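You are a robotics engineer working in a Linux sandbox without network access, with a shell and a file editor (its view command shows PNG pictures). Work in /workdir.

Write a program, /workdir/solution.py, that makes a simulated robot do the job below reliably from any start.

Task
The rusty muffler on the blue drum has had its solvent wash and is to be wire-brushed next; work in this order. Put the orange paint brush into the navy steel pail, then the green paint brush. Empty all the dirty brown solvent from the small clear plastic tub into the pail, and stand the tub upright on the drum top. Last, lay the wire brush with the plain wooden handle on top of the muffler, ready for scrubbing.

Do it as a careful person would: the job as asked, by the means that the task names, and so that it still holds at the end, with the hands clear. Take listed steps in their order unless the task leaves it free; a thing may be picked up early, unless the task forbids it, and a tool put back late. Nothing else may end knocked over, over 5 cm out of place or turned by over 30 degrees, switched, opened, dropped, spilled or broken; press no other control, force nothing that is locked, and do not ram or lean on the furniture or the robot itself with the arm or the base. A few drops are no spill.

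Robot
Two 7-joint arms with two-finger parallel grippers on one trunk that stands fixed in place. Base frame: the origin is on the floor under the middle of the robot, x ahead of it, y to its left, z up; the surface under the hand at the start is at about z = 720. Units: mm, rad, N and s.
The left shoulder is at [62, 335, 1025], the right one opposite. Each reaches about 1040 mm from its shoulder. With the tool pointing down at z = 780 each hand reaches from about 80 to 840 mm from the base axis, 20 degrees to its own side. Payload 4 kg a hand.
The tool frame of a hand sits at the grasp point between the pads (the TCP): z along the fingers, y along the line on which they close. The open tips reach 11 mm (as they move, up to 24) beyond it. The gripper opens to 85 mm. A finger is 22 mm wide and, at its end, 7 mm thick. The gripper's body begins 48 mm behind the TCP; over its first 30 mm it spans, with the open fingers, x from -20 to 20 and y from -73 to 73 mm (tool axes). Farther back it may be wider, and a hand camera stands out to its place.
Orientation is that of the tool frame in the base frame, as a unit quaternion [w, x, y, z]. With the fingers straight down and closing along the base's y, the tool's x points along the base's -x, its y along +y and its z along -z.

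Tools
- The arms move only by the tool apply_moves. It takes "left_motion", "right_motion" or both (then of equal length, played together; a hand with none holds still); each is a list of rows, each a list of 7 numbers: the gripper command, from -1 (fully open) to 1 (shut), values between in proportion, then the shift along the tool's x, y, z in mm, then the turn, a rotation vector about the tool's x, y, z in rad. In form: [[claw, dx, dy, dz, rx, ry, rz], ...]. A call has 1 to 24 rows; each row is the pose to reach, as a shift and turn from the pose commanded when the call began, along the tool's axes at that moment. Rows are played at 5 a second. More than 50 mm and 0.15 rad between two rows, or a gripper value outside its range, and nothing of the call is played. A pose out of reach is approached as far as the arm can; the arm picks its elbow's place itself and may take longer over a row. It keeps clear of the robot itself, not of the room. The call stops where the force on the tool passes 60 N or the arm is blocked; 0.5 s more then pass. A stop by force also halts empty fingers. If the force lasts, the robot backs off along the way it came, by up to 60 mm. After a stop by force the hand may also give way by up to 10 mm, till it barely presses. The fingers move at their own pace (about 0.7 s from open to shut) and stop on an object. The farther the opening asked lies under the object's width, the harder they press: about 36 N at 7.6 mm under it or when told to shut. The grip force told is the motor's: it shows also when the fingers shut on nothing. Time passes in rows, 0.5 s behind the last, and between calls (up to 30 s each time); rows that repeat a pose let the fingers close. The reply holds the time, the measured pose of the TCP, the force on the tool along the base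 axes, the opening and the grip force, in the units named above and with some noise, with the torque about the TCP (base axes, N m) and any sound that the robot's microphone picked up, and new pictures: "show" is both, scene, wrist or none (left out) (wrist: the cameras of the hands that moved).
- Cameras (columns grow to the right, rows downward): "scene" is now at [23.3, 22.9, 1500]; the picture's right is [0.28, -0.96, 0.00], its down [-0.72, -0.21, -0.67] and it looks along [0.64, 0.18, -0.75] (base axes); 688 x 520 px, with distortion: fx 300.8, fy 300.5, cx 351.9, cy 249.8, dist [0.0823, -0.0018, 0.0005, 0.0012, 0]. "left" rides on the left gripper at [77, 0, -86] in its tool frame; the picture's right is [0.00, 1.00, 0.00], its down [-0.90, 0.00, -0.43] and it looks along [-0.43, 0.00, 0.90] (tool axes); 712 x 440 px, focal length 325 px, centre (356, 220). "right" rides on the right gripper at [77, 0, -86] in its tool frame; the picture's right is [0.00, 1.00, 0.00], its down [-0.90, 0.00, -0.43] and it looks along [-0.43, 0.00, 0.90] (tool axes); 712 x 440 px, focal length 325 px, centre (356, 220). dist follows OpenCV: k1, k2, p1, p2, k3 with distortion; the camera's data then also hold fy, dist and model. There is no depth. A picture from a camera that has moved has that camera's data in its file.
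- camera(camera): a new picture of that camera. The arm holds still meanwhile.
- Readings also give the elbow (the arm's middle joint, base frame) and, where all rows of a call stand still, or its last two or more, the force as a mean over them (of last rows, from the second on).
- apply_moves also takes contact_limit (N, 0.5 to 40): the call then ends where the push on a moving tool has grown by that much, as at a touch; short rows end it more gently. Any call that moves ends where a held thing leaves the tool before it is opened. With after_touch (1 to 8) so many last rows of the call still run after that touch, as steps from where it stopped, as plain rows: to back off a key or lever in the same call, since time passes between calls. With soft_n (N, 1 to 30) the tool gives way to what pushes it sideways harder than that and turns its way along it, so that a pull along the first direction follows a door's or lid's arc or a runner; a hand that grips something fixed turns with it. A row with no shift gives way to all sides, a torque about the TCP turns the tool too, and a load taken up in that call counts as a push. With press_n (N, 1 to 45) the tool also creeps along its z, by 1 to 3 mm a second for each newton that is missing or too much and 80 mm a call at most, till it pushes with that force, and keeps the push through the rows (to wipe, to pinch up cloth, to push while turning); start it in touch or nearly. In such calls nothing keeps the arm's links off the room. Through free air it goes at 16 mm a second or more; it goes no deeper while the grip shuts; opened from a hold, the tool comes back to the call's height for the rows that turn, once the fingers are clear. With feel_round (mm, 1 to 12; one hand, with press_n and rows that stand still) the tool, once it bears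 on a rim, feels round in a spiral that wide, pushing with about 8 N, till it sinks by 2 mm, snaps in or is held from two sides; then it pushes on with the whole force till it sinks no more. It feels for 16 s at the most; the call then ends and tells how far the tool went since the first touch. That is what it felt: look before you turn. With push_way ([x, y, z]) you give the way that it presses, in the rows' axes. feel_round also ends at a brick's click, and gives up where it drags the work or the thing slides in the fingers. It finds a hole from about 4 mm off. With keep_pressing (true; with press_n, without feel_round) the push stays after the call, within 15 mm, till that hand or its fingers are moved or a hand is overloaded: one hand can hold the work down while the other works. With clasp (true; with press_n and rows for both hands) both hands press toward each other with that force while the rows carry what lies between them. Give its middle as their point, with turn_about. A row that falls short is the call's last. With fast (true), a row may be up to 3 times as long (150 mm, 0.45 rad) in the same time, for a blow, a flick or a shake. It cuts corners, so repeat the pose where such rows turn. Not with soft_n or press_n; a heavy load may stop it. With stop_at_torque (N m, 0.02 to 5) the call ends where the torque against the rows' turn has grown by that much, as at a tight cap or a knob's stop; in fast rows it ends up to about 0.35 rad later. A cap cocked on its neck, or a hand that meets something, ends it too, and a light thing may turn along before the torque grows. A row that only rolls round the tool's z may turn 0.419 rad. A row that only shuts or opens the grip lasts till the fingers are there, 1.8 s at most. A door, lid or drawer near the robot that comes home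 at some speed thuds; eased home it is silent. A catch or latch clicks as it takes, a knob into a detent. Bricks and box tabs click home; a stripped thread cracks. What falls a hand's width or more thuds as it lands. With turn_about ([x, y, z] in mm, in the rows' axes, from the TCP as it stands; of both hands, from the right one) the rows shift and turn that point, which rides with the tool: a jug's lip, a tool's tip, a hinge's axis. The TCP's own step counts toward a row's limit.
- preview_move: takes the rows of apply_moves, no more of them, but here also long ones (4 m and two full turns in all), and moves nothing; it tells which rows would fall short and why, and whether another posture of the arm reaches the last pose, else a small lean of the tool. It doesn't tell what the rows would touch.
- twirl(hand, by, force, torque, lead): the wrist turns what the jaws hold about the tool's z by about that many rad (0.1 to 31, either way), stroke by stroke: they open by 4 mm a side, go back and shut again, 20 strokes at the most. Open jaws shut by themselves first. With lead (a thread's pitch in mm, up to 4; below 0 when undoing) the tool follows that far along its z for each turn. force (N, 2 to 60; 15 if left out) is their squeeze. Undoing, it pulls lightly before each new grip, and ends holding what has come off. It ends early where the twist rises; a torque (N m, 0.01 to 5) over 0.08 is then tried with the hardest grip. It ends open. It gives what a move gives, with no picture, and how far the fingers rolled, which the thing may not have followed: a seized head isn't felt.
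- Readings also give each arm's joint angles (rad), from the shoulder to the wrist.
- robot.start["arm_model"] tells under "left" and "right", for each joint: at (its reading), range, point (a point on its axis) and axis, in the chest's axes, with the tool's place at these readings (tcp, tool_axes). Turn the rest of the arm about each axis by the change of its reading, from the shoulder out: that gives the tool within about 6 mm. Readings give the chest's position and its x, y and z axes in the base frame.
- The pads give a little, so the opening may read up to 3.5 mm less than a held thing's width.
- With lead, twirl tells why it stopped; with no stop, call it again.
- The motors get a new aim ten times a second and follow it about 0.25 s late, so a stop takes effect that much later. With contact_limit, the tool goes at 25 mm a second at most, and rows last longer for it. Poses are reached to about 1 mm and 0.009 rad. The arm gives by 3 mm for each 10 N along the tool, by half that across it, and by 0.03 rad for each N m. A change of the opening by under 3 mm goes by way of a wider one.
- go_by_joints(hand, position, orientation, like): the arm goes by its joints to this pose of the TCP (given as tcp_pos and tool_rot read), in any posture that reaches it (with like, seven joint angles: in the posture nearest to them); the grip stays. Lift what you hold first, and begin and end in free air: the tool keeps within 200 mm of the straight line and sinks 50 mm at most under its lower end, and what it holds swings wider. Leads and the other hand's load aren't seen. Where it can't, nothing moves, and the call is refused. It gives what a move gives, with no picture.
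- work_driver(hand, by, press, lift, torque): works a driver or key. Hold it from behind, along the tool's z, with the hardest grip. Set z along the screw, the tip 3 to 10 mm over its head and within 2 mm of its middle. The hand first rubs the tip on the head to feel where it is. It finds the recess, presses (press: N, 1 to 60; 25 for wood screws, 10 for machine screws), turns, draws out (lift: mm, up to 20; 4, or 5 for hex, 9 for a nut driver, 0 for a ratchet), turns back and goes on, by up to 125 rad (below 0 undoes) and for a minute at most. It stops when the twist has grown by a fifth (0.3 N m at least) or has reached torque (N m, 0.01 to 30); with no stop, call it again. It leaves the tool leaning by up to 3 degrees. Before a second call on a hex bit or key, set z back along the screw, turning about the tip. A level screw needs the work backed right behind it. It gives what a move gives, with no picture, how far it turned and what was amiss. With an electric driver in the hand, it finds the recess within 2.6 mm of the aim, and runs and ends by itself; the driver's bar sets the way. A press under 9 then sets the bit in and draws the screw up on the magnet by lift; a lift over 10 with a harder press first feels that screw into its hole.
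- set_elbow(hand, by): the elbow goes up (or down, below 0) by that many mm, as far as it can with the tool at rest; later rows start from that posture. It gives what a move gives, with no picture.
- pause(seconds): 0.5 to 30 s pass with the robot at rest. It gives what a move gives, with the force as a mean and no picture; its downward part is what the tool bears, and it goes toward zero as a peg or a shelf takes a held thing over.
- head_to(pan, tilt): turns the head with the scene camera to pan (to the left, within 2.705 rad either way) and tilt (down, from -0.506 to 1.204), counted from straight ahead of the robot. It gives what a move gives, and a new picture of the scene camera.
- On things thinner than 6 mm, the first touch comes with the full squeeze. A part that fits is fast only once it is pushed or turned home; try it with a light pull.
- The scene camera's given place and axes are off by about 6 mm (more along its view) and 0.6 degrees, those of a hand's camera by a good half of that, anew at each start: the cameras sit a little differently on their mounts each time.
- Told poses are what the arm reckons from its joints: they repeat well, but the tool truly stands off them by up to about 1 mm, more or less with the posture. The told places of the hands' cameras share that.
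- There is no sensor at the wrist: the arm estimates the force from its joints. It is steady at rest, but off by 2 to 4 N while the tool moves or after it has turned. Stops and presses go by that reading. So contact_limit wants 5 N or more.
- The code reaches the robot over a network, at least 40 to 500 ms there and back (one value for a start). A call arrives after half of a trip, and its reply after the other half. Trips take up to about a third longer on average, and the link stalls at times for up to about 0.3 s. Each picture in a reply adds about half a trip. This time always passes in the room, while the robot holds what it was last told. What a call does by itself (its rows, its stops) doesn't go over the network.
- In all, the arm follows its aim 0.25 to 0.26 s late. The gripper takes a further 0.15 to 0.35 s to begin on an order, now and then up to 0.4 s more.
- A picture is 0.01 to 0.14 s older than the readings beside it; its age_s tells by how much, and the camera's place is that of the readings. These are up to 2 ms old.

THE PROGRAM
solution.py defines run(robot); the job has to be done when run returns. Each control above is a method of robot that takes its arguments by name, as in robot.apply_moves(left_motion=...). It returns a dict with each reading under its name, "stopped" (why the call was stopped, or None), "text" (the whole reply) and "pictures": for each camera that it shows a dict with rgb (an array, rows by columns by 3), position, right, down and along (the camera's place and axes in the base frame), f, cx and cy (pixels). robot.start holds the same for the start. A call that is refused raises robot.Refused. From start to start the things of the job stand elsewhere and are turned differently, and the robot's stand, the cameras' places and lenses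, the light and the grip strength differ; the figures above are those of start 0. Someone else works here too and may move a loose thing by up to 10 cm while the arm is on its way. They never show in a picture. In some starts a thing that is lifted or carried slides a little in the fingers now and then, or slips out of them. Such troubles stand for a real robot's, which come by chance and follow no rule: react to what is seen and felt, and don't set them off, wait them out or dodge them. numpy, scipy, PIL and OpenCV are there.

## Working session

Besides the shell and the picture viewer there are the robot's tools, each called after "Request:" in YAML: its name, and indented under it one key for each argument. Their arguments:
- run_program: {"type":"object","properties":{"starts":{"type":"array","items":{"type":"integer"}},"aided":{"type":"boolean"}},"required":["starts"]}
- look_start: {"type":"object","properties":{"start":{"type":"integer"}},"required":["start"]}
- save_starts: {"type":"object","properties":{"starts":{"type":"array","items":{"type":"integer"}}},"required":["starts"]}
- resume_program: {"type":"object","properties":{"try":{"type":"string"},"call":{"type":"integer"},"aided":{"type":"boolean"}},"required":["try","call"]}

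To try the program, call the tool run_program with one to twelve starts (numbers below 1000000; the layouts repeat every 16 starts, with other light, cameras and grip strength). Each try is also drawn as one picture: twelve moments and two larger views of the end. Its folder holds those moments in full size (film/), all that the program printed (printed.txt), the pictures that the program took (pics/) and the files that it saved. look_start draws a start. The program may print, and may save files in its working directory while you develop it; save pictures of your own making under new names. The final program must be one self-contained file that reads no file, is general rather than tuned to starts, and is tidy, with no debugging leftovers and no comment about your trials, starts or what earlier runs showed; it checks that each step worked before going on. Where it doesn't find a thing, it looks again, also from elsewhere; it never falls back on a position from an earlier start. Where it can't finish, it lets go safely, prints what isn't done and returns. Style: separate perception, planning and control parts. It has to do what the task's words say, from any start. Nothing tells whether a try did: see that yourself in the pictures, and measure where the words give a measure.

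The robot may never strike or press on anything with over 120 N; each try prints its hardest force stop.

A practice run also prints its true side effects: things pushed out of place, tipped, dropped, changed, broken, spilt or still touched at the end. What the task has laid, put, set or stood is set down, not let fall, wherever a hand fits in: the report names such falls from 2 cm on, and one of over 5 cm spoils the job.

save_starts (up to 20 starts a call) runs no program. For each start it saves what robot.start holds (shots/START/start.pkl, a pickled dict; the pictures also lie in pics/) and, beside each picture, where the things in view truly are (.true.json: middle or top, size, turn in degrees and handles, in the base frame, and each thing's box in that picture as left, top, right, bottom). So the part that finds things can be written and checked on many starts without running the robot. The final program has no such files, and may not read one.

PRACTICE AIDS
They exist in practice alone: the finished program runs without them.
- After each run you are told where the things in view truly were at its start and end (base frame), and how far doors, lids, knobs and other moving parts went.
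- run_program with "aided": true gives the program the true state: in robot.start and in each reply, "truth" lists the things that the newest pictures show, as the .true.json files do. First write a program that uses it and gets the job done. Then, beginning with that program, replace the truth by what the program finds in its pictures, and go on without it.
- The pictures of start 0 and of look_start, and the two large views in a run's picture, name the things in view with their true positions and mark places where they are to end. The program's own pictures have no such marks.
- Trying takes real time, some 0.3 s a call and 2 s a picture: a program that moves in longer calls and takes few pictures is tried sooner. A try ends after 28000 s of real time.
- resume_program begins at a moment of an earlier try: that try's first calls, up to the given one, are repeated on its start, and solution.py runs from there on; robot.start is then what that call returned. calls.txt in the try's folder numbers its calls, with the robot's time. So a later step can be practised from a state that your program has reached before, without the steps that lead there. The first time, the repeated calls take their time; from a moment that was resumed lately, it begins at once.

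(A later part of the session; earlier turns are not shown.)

```bash
cd /workdir && cat src/1_geometry.py src/2_perception.py
```

```text
"""Puts the paint brushes into the pail, empties the tub into it and lays the wire brush on the muffler.

Lengths are in mm and angles in degrees (joint angles in rad). A pose is a 4 x 4 matrix in the
base frame, and a grasp is the tool's pose in the frame of the thing that it holds.
"""
from contextlib import suppress
from dataclasses import dataclass, field
from functools import partial
from itertools import combinations, product

import cv2
import numpy as np
from scipy.ndimage import map_coordinates
from scipy.optimize import least_squares
from scipy.spatial.transform import Rotation


class Failure(Exception):
    """A step can't be finished."""


class Setback(Failure):
    """An attempt went wrong, and another one may work."""


# ======================================================================================
# Geometry
# ======================================================================================

def shift(x=0.0, y=0.0, z=0.0):
    pose = np.eye(4)
    pose[:3, 3] = x, y, z
    return pose


def turn(x=0.0, y=0.0, z=0.0):
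    """The pose that turns by the rotation vector (x, y, z)."""
    pose = np.eye(4)
    pose[:3, :3] = cv2.Rodrigues(np.radians([x, y, z]))[0]
    return pose


def inverse(pose):
    return np.linalg.inv(pose)


def carry(pose, points):
    """Takes points (n, 3) out of the frame of a pose, or of each of a stack of poses."""
    return np.asarray(points, float) @ np.swapaxes(pose[..., :3, :3], -1, -2) + pose[..., None, :3, 3]


def bearing(vector):
    return np.degrees(np.arctan2(vector[1], vector[0]))


def yaw_of(pose):
    return bearing(pose[:, 0])


def slope_of(pose):
    """How steeply the x axis points down."""
    return np.degrees(np.arctan2(-pose[2, 0], np.hypot(*pose[:2, 0])))


def wrapped(angle, period=360.0):
    return (angle + period / 2) % period - period / 2


def apart(a, b):
    """The distance and the angle between two poses, or two stacks of poses."""
    cosine = (np.sum(a[..., :3, :3] * b[..., :3, :3], axis=(-1, -2)) - 1) / 2
    return np.linalg.norm(a[..., :3, 3] - b[..., :3, 3], axis=-1), np.degrees(np.arccos(np.clip(cosine, -1, 1)))


def close_to(a, b, distance, angle):
    gap, twist = apart(a, b)
    return gap <= distance and twist <= angle


def blend(a, b, share):
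    """The pose, or stack of poses, that lies this share of the straight way from a to b."""
    twist = Rotation.from_matrix(np.swapaxes(a[..., :3, :3], -1, -2) @ b[..., :3, :3]).as_rotvec()
    pose = a + share * (b - a)
    pose[..., :3, :3] = a[..., :3, :3] @ Rotation.from_rotvec(share * twist).as_matrix()
    return pose


def at_height(pose, z):
    return shift(z=z - pose[2, 3]) @ pose


def circle(radius, count=48):
    angles = np.linspace(0, 2 * np.pi, count, endpoint=False)
    return np.c_[radius * np.cos(angles), radius * np.sin(angles), np.zeros(count)]


def rectangle(half_x, half_y, z=0.0):
    return np.array([[half_x, -half_y, z], [half_x, half_y, z], [-half_x, half_y, z], [-half_x, -half_y, z]])


# ======================================================================================
# The things and the hand
# ======================================================================================

BENCH_Z = 720.0                 # the drum's top is level with the bench
BENCH_AREA = (200, 720, -380, 680)
DRUM_AREA = (550, 1250, -400, 500)

# The frames of the pail and of the drum lie in the middle of their rims.
PAIL_RIM_Z, PAIL_DEPTH = 869.0, 147.0
PAIL_INNER, PAIL_OUTER = 92.0, 100.0
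DRUM_RIM_Z = 733.0
DRUM_INNER, DRUM_OUTER = 277.0, 293.0

# The tub's frame lies in the middle of its foot, with x along its length.
TUB_FOOT, TUB_RIM = (78.0, 46.5), (82.5, 51.0)
TUB_RIM_Z, SOLVENT_DEPTH, TUB_TAPER = 56.5, 8.0, 7.0

# The muffler's frame lies in the middle of its box, with x away from the bent pipe.
MUFFLER_HALF, MUFFLER_TOP = (93.0, 103.0, 34.5), 29.0
MUFFLER_PIPE = np.array([[-100, 3, 12], [-160, -3, 12], [-190, 12, 12], [-204, 45, 13],
                         [-198, 80, 14], [-170, 110, 15], [-50, 147, 18], [100, 194, 20]], float)  # x, y, radius

# The wire brush's frame lies under its middle, with x toward its head.
WIRE_HEIGHT, WIRE_BALANCE = 35.0, 33.0
WIRE_PROFILE = ((-120, 8), (-113, 13), (-70, 13.5), (-35, 12), (0, 15), (115, 15), (121, 10))


@dataclass(frozen=True)
class PaintBrush:
    """Its frame lies in the middle of the handle's neck, with x toward the bristles."""
    name: str
    profile: tuple              # (x, half width) along the coloured handle
    belly: float                # x of the handle's thickest part
    foot: float                 # x of the bristles' end

    def over_floor(self, off_wall, lift, slope):
        """Its pose in the pail's frame, with the bristles' end this far off the wall and the floor."""
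        return (shift(PAIL_INNER - off_wall, 0, lift - PAIL_DEPTH) @ turn(y=slope)
                @ shift(-self.foot, 0, BRUSH_HALF_THICKNESS))

    def rest(self):
        """Its pose when it spans the pail, with the handle on the wall or the rim. There it has no room to slide."""
        play = 5
        span = 2 * (PAIL_INNER - play)
        slope = min(np.arccos(span / (self.foot - self.profile[0][0])), np.arctan2(PAIL_DEPTH + 4, span))
        return self.over_floor(play, 1, np.degrees(slope))

    def spheres(self):
        xs, widths = np.array(self.profile).T
        return np.array([(x, side * (np.interp(x, xs, widths) - 7), 0, 7)
                         for x in np.linspace(xs[0] + 7, self.foot - 7, 18) for side in (-1, 0, 1)])


BRUSH_HALF_THICKNESS = 6.0
ORANGE = PaintBrush("orange paint brush", ((-80.5, 2), (-73, 7), (-58, 11), (-42, 12), (-10, 8), (12, 8), (24, 14.5),
                                           (38, 15)), -42.0, 107.0)
GREEN = PaintBrush("green paint brush", ((-115.5, 2.5), (-105, 8), (-85, 12.5), (-55, 14), (-5, 9.5), (18, 9.5),
                                         (42, 23), (59, 23.5)), -55.0, 127.0)

PINCH_DEPTH = 23.5              # how far the nearly shut fingers reach beyond the TCP
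CAMERA_MOUNT = shift(77, 0, -86) @ turn(y=-25.5) @ turn(z=90)


def finger_reach(opening):
    return float(np.interp(opening, (0, 30, 50, 70, 85), (24, 23, 20.5, 16, 11)))


def hand_spheres(opening):
    """Spheres (x, y, z, radius) that cover the fingers, the camera and the wrist, in the tool frame."""
    half = opening / 2
    side = np.array([[0, half + 2, finger_reach(opening) - 11, 12], [0, half + 5, -10, 13], [0, half + 10, -32, 19],
                     [0, half / 2 + 30, -55, 22], [0, 42, -80, 25], [55, 22, -165, 32]])
    middle = [[0, 0, -75, 30], [0, 0, -110, 42], [80, 0, -95, 26]] + [[0, 0, -z, 48] for z in (160, 210, 260, 310)]
    return np.vstack([side, side * [1, -1, 1, 1], middle])


# ======================================================================================
# Perception
# ======================================================================================

class View:
    """A picture with its camera. Give a hand's opening, and its fingers are masked out."""

    def __init__(self, picture, correction=np.eye(4), opening=None):
        self.told = np.eye(4)
        self.told[:3] = np.array([picture[key] for key in ("right", "down", "along", "position")], float).T
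        self.pose = self.told @ correction
        self.focal = np.array([picture["f"], picture.get("fy", picture["f"])])
        self.centre = np.array([picture["cx"], picture["cy"]]) - 0.5
        self.distortion = picture.get("dist", np.zeros(5))
        self.rgb = np.asarray(picture["rgb"], np.uint8)
        self.smooth = (cv2.GaussianBlur(self.rgb.astype(np.float32), (0, 0), 0.8) + 10) / 255
        self.free = np.ones(self.rgb.shape[:2], np.uint8)
        if opening is not None:
            self._mask_fingers(opening)

    def _mask_fingers(self, opening):
        half, reach = opening / 2, finger_reach(opening)
        boxes = [((-11, 11), (half, half + 8), (reach - 38, reach)),
                 ((-19, 19), (half, half + 24), (-48, reach - 38)),
                 ((-20, 20), (half, 73), (-75, reach - 58)),
                 ((-20, 20), (0, 73), (-75, -50))]
        tool = self.told @ inverse(CAMERA_MOUNT)
        for box, side in product(boxes, (1, -1)):
            corners = self.pixels(carry(tool, np.array(list(product(*box))) * [1, side, 1]))
            cv2.fillConvexPoly(self.free, cv2.convexHull(corners.astype(np.int32)), 0)
        self.free = cv2.erode(self.free, np.ones((21, 21), np.uint8))

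    def pixels(self, points):
        local = (points - self.pose[:3, 3]) @ self.pose[:3, :3]
        x, y = np.moveaxis(np.clip(local[..., :2] / np.maximum(local[..., 2:], 1e-6), -3, 3), -1, 0)
        k1, k2, p1, p2, k3 = self.distortion
        r = x * x + y * y
        radial = 1 + r * (k1 + r * (k2 + r * k3))
        bent = [x * radial + 2 * p1 * x * y + p2 * (r + 2 * x * x), y * radial + 2 * p2 * x * y + p1 * (r + 2 * y * y)]
        return np.stack(bent, -1) * self.focal + self.centre

    def shade(self, colour):
        """How much each pixel has of a colour, which is a function of red, green and blue."""
        return np.where(self.free > 0, colour(*np.moveaxis(self.smooth, -1, 0)), np.nan)

    def sample(self, image, points):
        """The image's values where these points show; NaN where they are out of sight."""
        return map_coordinates(image, np.moveaxis(self.pixels(points), -1, 0)[::-1], order=1, cval=np.nan)

    def pixel_size(self, point):
        return np.linalg.norm(point - self.pose[:3, 3]) / self.focal[0]


def edges(corners, spacing, closed=True):
    """Points and normals (n, 6) along a line of corners; the thing's colour lies to its left."""
    corners = np.asarray(corners, float)
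    found = []
    for a, b in zip(corners, np.roll(corners, -1, 0) if closed else corners[1:]):
        length = np.linalg.norm((b - a)[:2])
        count = max(1, round(length / spacing))
        normal = np.array([b[1] - a[1], a[0] - b[0], 0]) / length
        found += [np.r_[a + (b - a) * (k + 0.5) / count, normal] for k in range(count)]
    return np.array(found)


def profile_edges(profile, z, spacing):
    return edges([(x, -w, z) for x, w in profile] + [(x, w, z) for x, w in profile[::-1]], spacing)


def band_edges(inner, outer, spacing):
    return np.vstack([edges(outer, spacing), edges(inner[::-1], spacing)])


def muffler_edges():
    line = MUFFLER_PIPE * [1, 1, 0]
    right = np.cross(np.gradient(line, axis=0), [0, 0, 1])
    right *= MUFFLER_PIPE[:, 2:] / np.linalg.norm(right, axis=1, keepdims=True)
    return np.vstack([edges(rectangle(*MUFFLER_HALF[:2]), 14), edges(line + right, 18, closed=False),
                      edges((line - right)[::-1], 18, closed=False)])


@dataclass(frozen=True, eq=False)
class Outline:
    """How a thing is known: by edges across which a colour drops."""
    name: str
    edges: np.ndarray
    colour: object
    contrast: float             # the least drop that counts as an edge
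    depth: float                # how far to either side of an edge the colour is taken
    z: float                    # the height of its frame as it stands
    area: tuple                 # where to search: x from, x to, y from, y to
    period: float = 360.0       # it looks the same after this turn; 0 if it is round
    slack: float = 2.5          # how far an edge may lie off the outline
    enough: float = 0.8         # the share of the edges in sight that has to be there


def brightness(r, g, b):
    return np.log(r * g * b) / 3


OUTLINES = {
    ORANGE: Outline(ORANGE.name, profile_edges(ORANGE.profile, 2, 4),
                    lambda r, g, b: np.maximum(np.minimum(r - b, 2 * (r - g)), 0.04),
                    0.06, 3.5, BENCH_Z + BRUSH_HALF_THICKNESS, BENCH_AREA),
    GREEN: Outline(GREEN.name, profile_edges(GREEN.profile, 2, 5),
                   lambda r, g, b: np.maximum(1.3 * (g - np.maximum(r, b)), 0.04),
                   0.06, 3.5, BENCH_Z + BRUSH_HALF_THICKNESS, BENCH_AREA),
}
PAIL = Outline("pail", band_edges(circle(PAIL_INNER), circle(PAIL_OUTER), 20), lambda r, g, b: np.log(r ** 1.5 / b),
               0.12, 3.0, PAIL_RIM_Z, BENCH_AREA, period=0, enough=0.6)
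DRUM = Outline("drum", band_edges(circle(DRUM_INNER), circle(DRUM_OUTER), 50), lambda r, g, b: np.log(b / r),
               0.12, 6.0, DRUM_RIM_Z, DRUM_AREA, period=0, slack=5, enough=0.5)
SOLVENT = Outline("tub of solvent", edges(rectangle(*TUB_FOOT, SOLVENT_DEPTH), 6),
                  lambda r, g, b: np.log(r ** 0.5 / g / b),
                  0.12, 3.5, BENCH_Z, DRUM_AREA, period=180, slack=3.5, enough=0.7)
TUB = Outline("tub", band_edges(rectangle(*np.add(TUB_RIM, 0.5), TUB_RIM_Z),
                                rectangle(*np.add(TUB_RIM, 5.5), TUB_RIM_Z), 8), brightness,
              0.03, 2.0, BENCH_Z, DRUM_AREA, period=180, slack=1.5, enough=0.6)
WIRE_BRUSH = Outline("wire brush", profile_edges(WIRE_PROFILE, WIRE_HEIGHT - 6, 6),
                     lambda r, g, b: np.log(r ** 3 / g ** 1.2 / b), 0.15, 4.0, BENCH_Z, DRUM_AREA)
MUFFLER = Outline("muffler", muffler_edges(), lambda r, g, b: np.log(r * b / g ** 2),
                  0.05, 8.0, BENCH_Z + MUFFLER_HALF[2], DRUM_AREA, slack=8, enough=0.68)

ON_A_SURFACE = (0, 1, 5)        # the ways in which a thing can move: shifts 0 to 2, turns 3 to 5
SEARCH_CELL = 3.0


def search(view, outline, area, z):
    """The few level poses at which the outline matches the picture best."""
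    points, normals = outline.edges[:, :3], outline.edges[:, 3:]
    size = np.linalg.norm(points[:, :2], axis=1).max()
    depth = max(outline.depth, SEARCH_CELL)
    border = int((size + depth) / SEARCH_CELL) + 2
    xs, ys = (low + SEARCH_CELL * np.arange(-border, (high - low) // SEARCH_CELL + border)
              for low, high in (area[:2], area[2:]))
    plane = np.stack(np.broadcast_arrays(xs[:, None], ys[None], z + points[:, 2].mean()), -1)
    top = view.sample(view.shade(outline.colour), plane).astype(np.float32) / (2 * outline.contrast)
    rows, columns = len(xs) - 2 * border, len(ys) - 2 * border
    peaks = []
    for yaw in np.arange(0, outline.period or 1, np.degrees(2.5 * depth / size)):
        cells = [np.rint(carry(turn(z=yaw), points + side * depth * normals)[:, :2] / SEARCH_CELL).astype(int) + border
                 for side in (-1, 1)]
        score = np.zeros((rows, columns), np.float32)
        for (i, j), (k, m) in zip(*cells):
            drop = top[i:i + rows, j:j + columns] - top[k:k + rows, m:m + columns]
            score += np.clip(cv2.patchNaNs(drop, 0), -1, 1)
        i, j = np.unravel_index(score.argmax(), score.shape)
        peaks.append((score[i, j], shift(xs[i + border], ys[j + border], z) @ turn(z=yaw)))
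    best = []
    for _, pose in sorted(peaks, key=lambda peak: -peak[0]):
        if not any(close_to(pose, other, 20, 20) for other in best):
            best.append(pose)
    return best[:3]


def fit(view, outline, pose, ways=ON_A_SURFACE, reach=8.0):
    """Draws the outline onto the picture's edges.

    Gives its pose, the share of its edges that are in sight and the share that are there.
    """
    image = view.shade(outline.colour)
    points, normals = outline.edges[:, :3], outline.edges[:, 3:]
    tangents = np.cross([0, 0, 1], normals)
    pixel = view.pixel_size(pose[:3, 3])
    slack = outline.slack + 0.7 * pixel
    stride = max(outline.depth, 2.2 * pixel) / 8
    kernel = np.sin(np.linspace(-np.pi, np.pi, 25))
    kernel /= np.abs(kernel).sum() / 2
    for span in (slack + reach, slack + reach, slack + reach / 2, 2 * slack, 2 * slack):
        count = int(span / stride) + 1
        offsets = stride * np.arange(-count - 12, count + 13)
        across = view.sample(image, carry(pose, points[:, None] + offsets[:, None] * normals[:, None]))
        drops = -np.lib.stride_tricks.sliding_window_view(across, len(kernel), axis=1) @ kernel
        in_sight = np.isfinite(drops[:, count])
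        drops = np.nan_to_num(drops, nan=-1.0)
        miss = stride * (drops.argmax(1) - count)
        strong = in_sight & (drops.max(1) > outline.contrast)
        sheets = np.cross(tangents, points - carry(inverse(pose), view.pose[None, :3, 3]))
        sheets /= np.linalg.norm(sheets, axis=1, keepdims=True)
        errors = miss * np.sum(sheets * normals, axis=1)
        slopes = np.c_[sheets, np.radians(np.cross(points, sheets))][:, ways]
        step = np.zeros(6)
        for scale in (span, span / 2, span / 4, slack / 2):
            weighted = slopes.T * strong / (1 + ((errors - slopes @ step[list(ways)]) / scale) ** 2)
            step[list(ways)] = np.linalg.solve(weighted @ slopes + 0.3 * np.eye(len(ways)), weighted @ errors)
        pose = pose @ shift(*step[:3]) @ turn(*step[3:])
    return pose, in_sight.mean(), np.mean(strong & (np.abs(miss) <= slack))


def locate(view, outline, guess=None, least_in_sight=0.6):
    """The pose of a thing that stands level, or None. With a guess, it is sought only there and nearby."""
    def best_of(poses, enough):
        fits = [fit(view, outline, pose) for pose in poses]
        good = [(there - 0.5 * in_sight, pose) for pose, in_sight, there in fits
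                if in_sight >= least_in_sight and there >= enough * in_sight]
        return max(good, key=lambda item: item[0])[1] if good else None

    if guess is None:
        return best_of(search(view, outline, outline.area, outline.z), outline.enough)
    pose = best_of([guess], (1 + outline.enough) / 2)
    if pose is None:
        x, y, z = guess[:3, 3]
        pose = best_of([guess] + search(view, outline, (x - 130, x + 130, y - 130, y + 130), z), outline.enough)
    if pose is not None and outline.period == 180 and abs(wrapped(yaw_of(pose) - yaw_of(guess))) > 90:
        pose = pose @ turn(z=180)
    return pose


def heading_in_pail(view, brush, pail):
    """Which way the bristles of a brush in the pail point, or None if its handle doesn't show in there."""
    coloured = (np.nan_to_num(view.shade(OUTLINES[brush].colour)) > 0.13).astype(float)
    cell = 2.0
    grid = np.array([(x, y, -30) for x, y in product(np.arange(-PAIL_INNER, PAIL_INNER, cell), repeat=2)
                     if np.hypot(x, y) < PAIL_INNER - 8])
    if np.nansum(view.sample(coloured, carry(pail, grid))) * cell ** 2 < 350:
        return None
    handle = carry(brush.rest(), OUTLINES[brush].edges[:, :3] * [1, 0.5, 0])
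    return max(range(0, 360, 3),
               key=lambda heading: np.nansum(view.sample(coloured, carry(pail @ turn(z=heading), handle))))


def bench_texture(view, grid):
    """The fine pattern of the bench at the points of a grid, evened out in contrast; NaN where it is out of sight."""
    grey = view.sample(view.shade(brightness), grid).astype(np.float32)
    fine = grey - cv2.blur(cv2.patchNaNs(grey.copy(), 0), (11, 11))
    fine[cv2.dilate(np.isnan(grey).astype(np.uint8), np.ones((11, 11), np.uint8)) > 0] = np.nan
    return np.tanh(fine / 0.05)


def bench_matches(views):
    """For patches of the bench that show in two views: both cameras' poses, and the rays in their own axes."""
    cell, half, reach = 1.5, 14, 14
    xs, ys = np.arange(*BENCH_AREA[:2], cell), np.arange(*BENCH_AREA[2:], cell)
    grid = np.stack(np.broadcast_arrays(xs[:, None], ys[None], BENCH_Z), -1)
    border = half + reach
    places = list(product(*(range(border, len(axis) - border, half) for axis in (xs, ys))))
    poses, rays = [], []
    for (a, first), (b, second) in combinations([(view, bench_texture(view, grid)) for view in views], 2):
        for i, j in places:
            patch = np.s_[i - half:i + half + 1, j - half:j + half + 1]
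            if np.isnan(first[patch] + second[patch]).any():
                continue
            window = np.nan_to_num(second[i - border:i + border + 1, j - border:j + border + 1])
            likeness = cv2.matchTemplate(window, first[patch], cv2.TM_CCOEFF_NORMED)
            k, m = np.unravel_index(likeness.argmax(), likeness.shape)
            if likeness[k, m] > 0.5 and 0 < min(k, m) and max(k, m) < 2 * reach:
                before, peak, after = np.array([likeness[k - 1:k + 2, m], likeness[k, m - 1:m + 2]]).T
                offset = np.array([k, m]) - reach + (after - before) / (4 * peak - 2 * (before + after) + 1e-9)
                poses.append([a.pose, b.pose])
                rays.append([carry(inverse(a.pose), [grid[i, j]]),
                             carry(inverse(b.pose), [grid[i, j] + np.r_[cell * offset, 0]])])
    return np.reshape(poses, (-1, 2, 4, 4)), np.reshape(rays, (-1, 2, 3))


def mount_correction(views):
    """How a hand's camera sits off its told pose, or None: rays to the same patch have to meet on the bench."""
    def misses(change):
        cameras = poses @ shift(*change[:3]) @ turn(*change[3:])
        ways = np.einsum("nkij,nkj->nki", cameras[..., :3, :3], rays)
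        hits = cameras[..., :2, 3] + ways[..., :2] * (BENCH_Z - cameras[..., 2, 3:]) / ways[..., 2:]
        return np.r_[np.diff(hits, axis=1).ravel(), change / usual]

    poses, rays = bench_matches(views)
    if len(poses) < 40:
        return None
    usual = np.array([4, 4, 4, 0.4, 0.4, 0.4])
    change = np.zeros(6)
    for scale in (4, 1.5, 0.5):
        change = least_squares(misses, change, x_scale=usual, loss="cauchy", f_scale=scale).x
    return shift(*change[:3]) @ turn(*change[3:])
```

```bash
cd /workdir && cat src/3_planning.py src/4_control.py
```

```text
# ======================================================================================
# Planning
# ======================================================================================

SAFE_Z = 1030.0                 # an empty hand may swing freely at this height


class Arm:
    """An arm's kinematics, for stacks of joint angles (n, 7)."""
    LEVER = 300.0               # weighs lengths against angles

    def __init__(self, start, side):
        model = start["arm_model"][side]
        chest = shift(*start["chest position"])
        chest[:3, :3] = np.transpose(start["chest axes"])
        self.side = side
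        self.home = np.array(model["at"])
        self.low, self.high = np.transpose(model["range"])
        self.points = carry(chest, model["point"])
        self.axes = np.array(model["axis"]) @ chest[:3, :3].T
        self.axes /= np.linalg.norm(self.axes, axis=1, keepdims=True)
        self.crosses = [np.cross(np.eye(3), axis) for axis in self.axes]
        self.tool = chest @ shift(*model["tcp"])
        self.tool[:3, :3] = Rotation.from_matrix(chest[:3, :3] @ np.transpose(model["tool_axes"])).as_matrix()
        self.shoulder = self.points[1]

    def bearing_to(self, pose):
        return bearing(pose[:3, 3] - self.shoulder)

    def forward(self, joints):
        """The tool's poses, and the joints' points and axes."""
        rotation, offset = np.tile(np.eye(3), (len(joints), 1, 1)), np.zeros((len(joints), 3))
        points, axes = [], []
        for point, axis, cross, angle in zip(self.points, self.axes, self.crosses, (joints - self.home).T):
            points.append(rotation @ point + offset)
            axes.append(rotation @ axis)
            angle = angle[:, None, None]
            rotation = rotation @ (np.eye(3) + np.sin(angle) * cross + (1 - np.cos(angle)) * (cross @ cross))
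            offset = points[-1] - rotation @ point
        moved = np.tile(np.eye(4), (len(joints), 1, 1))
        moved[:, :3, :3], moved[:, :3, 3] = rotation, offset
        return moved @ self.tool, np.stack(points, 1), np.stack(axes, 1)

    def toward(self, joints, goals, rounds):
        """Goes toward the goals by the least joint motion, as the real arm does."""
        for _ in range(rounds):
            tool, points, axes = self.forward(joints)
            twist = Rotation.from_matrix(goals[..., :3, :3] @ np.swapaxes(tool[:, :3, :3], 1, 2)).as_rotvec()
            error = np.c_[(goals[..., :3, 3] - tool[:, :3, 3]) / self.LEVER, twist]
            slopes = np.concatenate([np.cross(axes, tool[:, None, :3, 3] - points) / self.LEVER, axes], 2)
            step = (slopes @ np.linalg.solve(np.swapaxes(slopes, 1, 2) @ slopes + 5e-4 * np.eye(6), error[..., None]))
            joints = joints + step[..., 0] / np.maximum(1, 2 * np.abs(step).max(1))
        return joints

    def strain(self, joints, goals):
        """How awkward postures are; infinite where they miss the goal, pass a limit or crowd the robot."""
        tool, points, _ = self.forward(joints)
        gap, twist = apart(tool, goals)
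        margin = np.minimum(joints - self.low, self.high - joints).min(1)
        elbow, wrist = points[:, 3], points[:, 5]
        parts = np.stack([elbow, (elbow + wrist) / 2, wrist, (wrist + tool[:, :3, 3]) / 2, tool[:, :3, 3]], 1)
        posts = np.array([[0, 0], self.shoulder[:2] * [1, -1]])         # the trunk and the other shoulder
        room = np.linalg.norm(parts[:, :, None, :2] - posts, axis=-1).min((1, 2))
        strain = (np.maximum(0, 1 - margin / 0.6) ** 2 * 3 + np.maximum(0, 300 - room) / 100
                  + np.maximum(0, 1150 - elbow[:, 2]) / 100 + np.maximum(0, 0.3 - np.abs(joints[:, 5])))
        possible = (gap < 3) & (twist < 1) & (margin > 0.08) & (room > 190) & (elbow[:, 2] > 980)
        return np.where(possible, strain, np.inf)

    def postures(self, goal, count=5):
        """Some unlike, easy postures that reach the goal."""
        joints = np.random.default_rng(0).uniform(self.low, self.high, (80, 7)) * [0.4, 0.6, 0.4, 1, 0.4, 1, 1]
        joints = wrapped(self.toward(joints, goal, 25), 2 * np.pi)
        costs = self.strain(joints, goal) + 0.2 * np.abs(joints[:, [0, 2, 4]]).sum(1)
        chosen = []
        for index in np.argsort(costs)[:np.isfinite(costs).sum()]:
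            if all(np.abs(joints[index] - other).max() > 0.5 for other in chosen):
                chosen.append(joints[index])
        return chosen[:count]

    def path_costs(self, joints, paths):
        """What it takes to follow paths (n, k, 4, 4) from these postures; infinite where the arm can't."""
        joints = np.array(joints, float)
        worst, travel = np.zeros(len(joints)), np.zeros(len(joints))
        for a, b in zip(np.swapaxes(paths, 0, 1), np.swapaxes(paths, 0, 1)[1:]):
            gap, twist = apart(a, b)
            steps = int(max(gap.max() / 50, twist.max() / 10)) + 1
            for step in range(1, steps + 1):
                live = np.isfinite(worst)
                if not live.any():
                    return worst
                goals = blend(a[live], b[live], step / steps)
                reached = self.toward(joints[live], goals, 3)
                travel[live] += np.abs(reached - joints[live]).max(1)
                worst[live] = np.maximum(worst[live], self.strain(reached, goals))
                joints[live] = reached
        return worst + 0.05 * travel


@dataclass
class Option:
    """One way to do a step: the tool's path, how little it is liked, and what the step needs to know of it."""
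    arm: Arm
    path: list
    cost: float = 0.0
    choice: object = None
    joints: np.ndarray = field(default=None, repr=False)      # the posture to begin in


def cheapest(options):
    """Of options that have their first postures, the best that the arms can follow, or None."""
    best, least = None, np.inf
    for arm in dict.fromkeys(option.arm for option in options):
        own = [option for option in options if option.arm is arm]
        costs = arm.path_costs([option.joints for option in own], np.array([option.path for option in own]))
        costs += [option.cost for option in own]
        if costs.min() < least:
            best, least = own[costs.argmin()], costs.min()
    return best


def best_from_here(options, pose, joints):
    """The best of the options for an arm that stands at this pose, or None."""
    best = cheapest([Option(option.arm, [pose] + option.path, option.cost, option, joints) for option in options])
    return best and best.choice


def best_from_any_posture(options):
    postures, placed = {}, []
    for option in options:
        key = option.arm, option.path[0].tobytes()
        if key not in postures:
            postures[key] = option.arm.postures(option.path[0])
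        placed += [Option(option.arm, option.path, option.cost + 0.05 * rank, option.choice, joints)
                   for rank, joints in enumerate(postures[key])]
    return cheapest(placed)


def pointing(yaw, pitch):
    """The tool pointing down with its camera toward a bearing; the pitch swings the fingers that way."""
    return turn(z=yaw) @ turn(y=-pitch) @ turn(x=180)


def viewpoint(point, yaw, pitch, distance):
    """The tool's pose from which its camera sees a point in the part of the picture that the fingers leave free."""
    sight = CAMERA_MOUNT @ turn(x=12) @ shift(z=distance)
    return shift(*point) @ pointing(yaw, pitch) @ shift(*-sight[:3, 3])


def view_options(arm, point, distance, yaws):
    options = []
    for yaw, pitch in product(yaws, (15, 0, 30, 42, 54)):
        pose = viewpoint(point, yaw, pitch, distance)
        options.append(Option(arm, [at_height(pose, max(SAFE_Z, pose[2, 3])), pose], abs(pitch - 15) / 30))
    return options


def placed(pose, spheres):
    return np.c_[carry(pose, spheres[:, :3]), spheres[:, 3]]


def gap_between(spheres, others):
    if not len(others):
        return np.inf
    distances = np.linalg.norm(spheres[:, None, :3] - others[:, :3], axis=-1)
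    return (distances - spheres[:, 3:] - others[:, 3]).min()


def gap_to_wall(spheres, rim, inner, outer):
    """The gap between spheres and the round wall under a rim."""
    half = (outer - inner) / 2
    local = spheres[:, :3] - rim[:3, 3]
    beside = np.maximum(np.abs(np.linalg.norm(local[:, :2], axis=1) - inner - half) - half, 0)
    return (np.hypot(beside, np.maximum(local[:, 2] - 2, 0)) - spheres[:, 3]).min()


def crowding(gap, liked=20.0):
    return max(0.0, 1 - gap / liked)


def muffler_spheres():
    half_x, half_y, radius = MUFFLER_HALF
    box = [(x * (half_x - radius), y * (half_y - radius), 0, radius + 3)
           for x, y in product(np.linspace(-1, 1, 5), repeat=2)]
    pipe = np.vstack([np.linspace(a, b, 5) for a, b in zip(MUFFLER_PIPE, MUFFLER_PIPE[1:])])
    return np.vstack([box, np.insert(pipe, 2, 0, axis=1)])


def tub_spheres():
    points = np.vstack([edges(rectangle(*TUB_FOOT, 4), 15), edges(rectangle(*TUB_RIM, TUB_RIM_Z / 2), 15),
                        edges(rectangle(*TUB_RIM, TUB_RIM_Z), 15)])[:, :3]
    return np.c_[points, np.full(len(points), 3.0)]


TUB_SPHERES = tub_spheres()
SHAPES = {MUFFLER: muffler_spheres(), TUB: TUB_SPHERES,
          WIRE_BRUSH: np.array([(x, 0, WIRE_HEIGHT - 13, 15) for x in np.linspace(-105, 105, 15)]),
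          **{outline: brush.spheres() for brush, outline in OUTLINES.items()}}


def pick_path(grip):
    return [at_height(backed_off(grip, 150), SAFE_Z), backed_off(grip, 110), grip]


def backed_off(grip, distance):
    """The pose above a grip, and part of the way back along the fingers."""
    return shift(*(grip[:3, 2] * [-0.8, -0.8, 0] + [0, 0, 1]) * distance) @ grip


def delivery(arm, lead, target, finish, cost=0.0):
    """The option to take a held thing along the lead and then through poses given in a target's frame."""
    return Option(arm, lead + [target @ pose for pose in finish], cost, finish)


# ---- Paint brushes

BRUSH_OPENING, BRUSH_RELEASE = 46.0, 34.0
BRUSH_CARRY_Z = PAIL_RIM_Z + 70
BRUSH_ENTRY_SLOPE = 48.0


def brush_grasp(along, lean):
    """Pinches the handle with the fingertips just off the bench and the camera toward the handle's end."""
    corner_drop = 11 * abs(np.sin(np.radians(lean)))
    return shift(along, 0, 1 + corner_drop - BRUSH_HALF_THICKNESS) @ pointing(180, -lean) @ shift(z=-PINCH_DEPTH)


def brush_finishes(brush, grasp, inside):
    """Ways (cost, tool's poses) into the pail: steeply down, bristles first, then flatter till the brush spans it.

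    They keep clear of the wall and of the spheres inside; all is in the pail's frame.
    """
    descent = [brush.over_floor(25, lift, BRUSH_ENTRY_SLOPE) for lift in (PAIL_DEPTH + 35, 90, 25)] + [brush.rest()]
    swept = descent + [blend(a, b, 0.5) for a, b in zip(descent[1:], descent[2:])]
    hand = np.vstack([placed(pose @ grasp, hand_spheres(BRUSH_RELEASE)) for pose in swept])
    both = np.vstack([hand, *(placed(pose, brush.spheres()) for pose in swept)])
    finishes = []
    for heading in range(0, 360, 15):
        gaps = gap_to_wall(hand, np.eye(4), PAIL_INNER, PAIL_OUTER), gap_between(placed(turn(z=heading), both), inside)
        if min(gaps) > 0:
            finishes.append((3 * sum(map(crowding, gaps)), [turn(z=heading) @ pose @ grasp for pose in descent]))
    return finishes


def brush_carry_options(arm, pose, grasp, pail, finishes):
    """Paths from where a brush lies or is held, over the rim and down into the pail."""
    options = []
    start = np.r_[pose[:2, 3], max(pose[2, 3], BRUSH_CARRY_Z)]
    for cost, finish in finishes:
        above = pail @ finish[0] @ inverse(grasp)
        short_way = wrapped(yaw_of(above) - yaw_of(pose))
        for swing in (short_way, short_way - np.copysign(360, short_way)):
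            if abs(swing) < 250:
                lead = [shift(*start + share * (above[:3, 3] - start)) @ turn(z=yaw_of(pose) + share * swing)
                        @ turn(y=np.interp(share ** 2, (0, 1), (slope_of(pose), slope_of(above)))) @ grasp
                        for share in (0, 0.25, 0.5, 0.75)]
                options.append(delivery(arm, lead, pail, finish, cost))
    return options


def brush_pick_options(arms, brush, pose, pail, drum, inside, around):
    grasps = []
    for along, lean in product((0, brush.belly), (15, 25, 7, -3)):
        grasp = brush_grasp(along, lean)
        hand = np.vstack([placed(step, hand_spheres(BRUSH_OPENING)) for step in pick_path(pose @ grasp)[1:]])
        gap = min(gap_to_wall(hand, pail, PAIL_INNER, PAIL_OUTER), gap_to_wall(hand, drum, DRUM_INNER, DRUM_OUTER),
                  gap_between(hand, around))
        finishes = brush_finishes(brush, grasp, inside)
        if gap > -8 and finishes:
            grasps.append((2 * crowding(gap) + abs(lean - 15) / 25 + abs(along) / 30, grasp, finishes))
    grasps.sort(key=lambda item: item[0] + min(cost for cost, _ in item[2]))
    return [Option(arm, pick_path(pose @ grasp) + way.path, cost + way.cost, grasp)
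            for (cost, grasp, finishes), arm in product(grasps[:4], arms)
            for way in brush_carry_options(arm, pose, grasp, pail, finishes)]


# ---- The tub

TUB_OPENING = 32.0
TILTS = (0, 15, 30, 42, 54, 66, 78, 90, 105)
TILT_BEFORE_FLOW = TILTS.index(30)


@dataclass
class TubHold:
    grasp: np.ndarray
    corner: np.ndarray          # the frame of the corner to pour over, with x along the held wall
    away: int                   # the sign of the turn about z that leads away from the held wall


def tub_holds():
    """Ways (cost, hold) to pinch a wall, with the hand leaning back along that wall."""
    bite = 11.5
    for quarter, side, pitch, along in product(range(4), (-1, 1), (45, 35, 52), (-5, -25)):
        half_x, half_y = TUB_RIM[::-1] if quarter % 2 else TUB_RIM
        frame = turn(z=90 * quarter)
        wall = shift(along, side * half_y, TUB_RIM_Z) @ turn(x=-side * TUB_TAPER)
        corner = shift(half_x - 2, -side * (half_y - 2), TUB_RIM_Z)
        yield (quarter % 2 + abs(pitch - 45) / 20 + abs(along) / 50,
               TubHold(frame @ wall @ shift(z=-bite) @ pointing(0, pitch), frame @ corner, -side))


def pour_finish(hold, skew, heading, top):
    """The tool's poses for each tilt, with the lip over the origin and all of the tub above the top.

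    The skew is the angle between the held wall and the way that the tub tips. The fingers keep their heading.
    """
    lip = hold.corner @ turn(z=hold.away * skew)
    tool = inverse(lip) @ hold.grasp
    corners = carry(inverse(lip), np.vstack([rectangle(*TUB_FOOT), rectangle(*TUB_RIM, TUB_RIM_Z)]))
    poses = []
    for tilt in TILTS:
        lowest = carry(turn(y=tilt), corners)[:, 2].min()
        height = top + np.interp(tilt, (0, 40), (30, 12)) - lowest
        poses.append(shift(z=height) @ turn(z=heading - bearing((turn(y=tilt) @ tool)[:, 2]))
                     @ shift(x=-12) @ turn(y=tilt) @ tool)
    return poses


def pour_options(arm, hold, pail, top):
    """Paths that empty the tub over the pail's middle, or a little short of it if that is far off."""
    toward = arm.bearing_to(pail)
    options = []
    for (skew, short), aside in product(((45, 0), (55, 15), (65, 25), (72, 38)), (0, -15, 15, -30)):
        aim = shift(*-short * turn(z=toward)[:2, 0])
        finish = [aim @ pose for pose in pour_finish(hold, skew, toward + aside, top - PAIL_RIM_Z)]
        options.append(delivery(arm, [], pail, finish, (short / 25) ** 2))
    return options


def tub_lift_path(grip, top):
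    """Straight off the drum, then back toward the robot and up over everything."""
    return [shift(z=35) @ grip, shift(z=35) @ backed_off(grip, top - BENCH_Z)]


def tub_grip_options(arms, tub, top, around):
    options = []
    for (cost, hold), arm in product(tub_holds(), arms):
        grip = tub @ hold.grasp
        gap = gap_between(placed(grip, hand_spheres(TUB_OPENING)), around)
        if gap > -5 and abs(wrapped(bearing(grip[:, 2]) - arm.bearing_to(grip))) < 70:
            options.append(Option(arm, pick_path(grip) + tub_lift_path(grip, top), cost + 2 * crowding(gap, 30), hold))
    return options


def tub_stand_options(arm, origin, grasp, drum, around, top):
    """Paths down to the freest places on the drum near where the tub stood."""
    options = []
    for x, y in product((0, -8, 8, -20, 20, -40, 40, -70, 70, -100, 100), repeat=2):
        stand = shift(x, y) @ origin
        foot = carry(stand, rectangle(*TUB_FOOT)) - drum[:3, 3]
        spheres = np.vstack([placed(stand, TUB_SPHERES), placed(stand @ grasp, hand_spheres(TUB_OPENING))])
        gap = min(DRUM_INNER - np.linalg.norm(foot[:, :2], axis=1).max(), gap_between(spheres, around))
        if gap > -8:
            options.append(Option(arm, tub_lift_path(stand @ grasp, top)[::-1] + [stand @ grasp],
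                                  4 * crowding(gap, 16) + np.hypot(x, y) / 20, stand))
    return sorted(options, key=lambda option: option.cost)[:20]


def followed_by(options, sequels):
    """Each option joined with each of the options that a function gives for it."""
    return [Option(first.arm, first.path + second.path, first.cost + second.cost, first.choice)
            for first in options for second in sequels(first)]


# ---- The wire brush

WIRE_OPENING = 56.0


def wire_lay_options(arm, tool, grasp, muffler):
    """Paths that lay the brush bristles down on the muffler's box, with its weight over the middle."""
    brush = tool @ inverse(grasp)
    lift = max(0, muffler[2, 3] + MUFFLER_TOP + 45 - brush[2, 3])
    options = []
    for swing in range(-120, 121, 10):
        rest = shift(z=MUFFLER_TOP) @ turn(z=yaw_of(brush) + swing - yaw_of(muffler)) @ shift(x=-WIRE_BALANCE)
        options.append(delivery(arm, [shift(z=lift) @ tool], muffler, [shift(z=45) @ rest @ grasp, rest @ grasp]))
    return options


def wire_grip_options(arms, brush, drum, around):
    options = []
    for arm, along, yaw, pitch in product(arms, (-60, -80, -30, 10), (0, 180), (45, 52, 35, 20)):
        grasp = shift(along, 0, WIRE_HEIGHT - 7) @ pointing(yaw, pitch) @ shift(z=-9)
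        hand = placed(brush @ grasp, hand_spheres(WIRE_OPENING))
        gap = min(gap_between(hand, around), gap_to_wall(hand, drum, DRUM_INNER, DRUM_OUTER))
        if gap > -3:
            options.append(Option(arm, pick_path(brush @ grasp),
                                  2 * crowding(gap, 8) + abs(pitch - 45) / 25 + abs(along + 30) / 100, grasp))
    return options


# ======================================================================================
# Control
# ======================================================================================

FULL_OPENING = 85.0
MOST_ROWS = 24
BRISK, STEADY, GENTLE, POURING = (30, 5.0), (20, 3.0), (6, 1.5), (10, 1.0)      # mean mm and degrees for each row
TOUCH_FORCE = 6.0
HEAD_TILT_LIMIT = 1.2


class Hand:
    """Moves one hand and keeps its newest readings."""

    def __init__(self, robot, side):
        self.robot, self.side = robot, side
        self.arm = Arm(robot.start, side)
        self.readings = robot.start
        self.correction = None          # of the camera's pose, once it is known
        self.asked_opening = FULL_OPENING
        self.held_width = None          # the opening on what the fingers hold
        self.free_opening = FULL_OPENING        # the opening before the last grip
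        self.trail = []                 # the poses since then

    @property
    def pose(self):
        pose = shift(*self.readings[f"{self.side}_tcp_pos"])
        pose[:3, :3] = Rotation.from_quat(np.roll(self.readings[f"{self.side}_tool_rot"], -1)).as_matrix()
        return pose

    @property
    def joints(self):
        return np.array(self.readings[f"{self.side}_joint angles"])

    @property
    def opening(self):
        return self.readings[f"{self.side}_opening"]

    @property
    def holding(self):
        return self.held_width is not None

    def look(self):
        picture = self.robot.camera(camera=self.side)["pictures"][self.side]
        return View(picture, np.eye(4) if self.correction is None else self.correction, self.opening)

    def best(self, options):
        way = best_from_here(options, self.pose, self.joints)
        if way is None:
            raise Setback(f"the {self.side} arm has no way on from its posture")
        return way

    def _play(self, poses, **limits):
        """Plays one row for each pose. Gives why the call was stopped, or None."""
        steps = inverse(self.pose) @ np.array(poses)
        claw = np.full(len(steps), 1 - 2 * self.asked_opening / FULL_OPENING)
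        rows = np.c_[claw, steps[:, :3, 3], Rotation.from_matrix(steps[:, :3, :3]).as_rotvec()].round(5)
        self.readings = self.robot.apply_moves(**{f"{self.side}_motion": rows.tolist()}, **limits)
        stopped = self.readings["stopped"]
        self.trail += poses[:np.add(*apart(np.array(poses), self.pose)).argmin() + 1]
        if self.holding and (self.opening < 0.35 * self.held_width or "left the tool" in (stopped or "")):
            self.held_width = None
            raise Setback("it slipped out of the fingers")
        return stopped

    def _follow(self, path, pace, **limits):
        """Goes through the path's poses, easing in and out of each call. Gives why it was stopped, or None."""
        keys = np.array([self.pose] + list(path))
        gaps, twists = apart(keys[:-1], keys[1:])
        marks = np.r_[0, np.cumsum(np.maximum(gaps / pace[0], twists / pace[1]) + 1e-6)]
        calls = int(np.ceil(marks[-1] / MOST_ROWS))
        times = np.linspace(0, 1, max(2, int(np.ceil(marks[-1] / calls))) + 1)[1:]
        for call in range(calls):
            places = np.interp((call + times ** 2 * (3 - 2 * times)) / calls * marks[-1], marks, range(len(marks)))
            legs = np.minimum(places.astype(int), len(keys) - 2)
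            poses = [blend(keys[leg], keys[leg + 1], place - leg) for leg, place in zip(legs, places)]
            stopped = self._play(poses, **limits)
            if stopped:
                return stopped
            if not close_to(self.pose, poses[-1], 12, 4):
                raise Setback(f"the {self.side} arm fell short")
        return None

    def move(self, *path, pace=BRISK):
        stopped = self._follow(path, pace)
        if stopped:
            raise Setback(stopped)

    def feel_to(self, goal, force=TOUCH_FORCE):
        """Creeps to the goal or to a touch, and gives the distance that is left.

        The force reading wanders, so a stop counts as a touch only if the next try gets no farther.
        """
        left = np.inf
        for _ in range(4):
            stopped = self._follow([goal], GENTLE if apart(self.pose, goal)[0] > 45 else (2, 1), contact_limit=force)
            before, left = left, apart(self.pose, goal)[0]
            if not stopped or before - left < 4 or left < 14:
                break
        return left

    def swing(self, pose, joints):
        """Takes the empty hand through free air to a pose, in the given posture."""
        self.rise()
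        turned = np.roll(Rotation.from_matrix(pose[:3, :3]).as_quat(), 1)
        try:
            self.readings = self.robot.go_by_joints(hand=self.side, position=pose[:3, 3].tolist(),
                                                    orientation=turned.tolist(), like=joints.tolist())
        except self.robot.Refused:
            self.move(pose)
        if not close_to(self.pose, pose, 12, 4):
            raise Setback(f"the {self.side} arm didn't get there")

    def rise(self):
        """Goes up till the fingers are over the pail's rim, and on to the safe height."""
        lift = SAFE_Z - self.pose[2, 3]
        if lift > 10:
            inward = -turn(z=self.arm.bearing_to(self.pose))[:2, 0]
            up = at_height(self.pose, max(self.pose[2, 3], PAIL_RIM_Z + 50))
            options = [Option(self.arm, [up, shift(*inward * back, lift) @ self.pose], abs(back) / 200)
                       for back in (60, 0, 120, -60)]
            self.move(*(best_from_here(options, self.pose, self.joints) or options[0]).path)

    def open_to(self, opening):
        if opening != self.asked_opening:
            self.asked_opening, self.held_width = opening, None
            self._play([self.pose] * 2)

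    def grip(self, narrowest, widest):
        """Shuts the fingers on a thing whose width lies in this range."""
        self.free_opening = self.asked_opening
        self.open_to(0.0)
        self.wait(0.4)
        if not narrowest <= self.opening <= widest:
            raise Setback(f"the fingers shut to {self.opening} mm")
        self.held_width, self.trail = self.opening, [self.pose]

    def let_go(self, opening):
        """Opens the fingers a little and draws them off the thing."""
        self.open_to(opening)
        self.move(self.pose @ shift(z=-25), pace=GENTLE)

    def put_back(self):
        """Takes the held thing back the way it came, and sets it down."""
        origin, *way = self.trail
        self.move(*[pose for pose in way[::-1] if not close_to(pose, origin, 25, 10)], shift(z=25) @ origin,
                  pace=STEADY)
        self.feel_to(origin)
        self.let_go(self.free_opening)

    def wait(self, seconds):
        self._play([self.pose] * round(5 * seconds))
```

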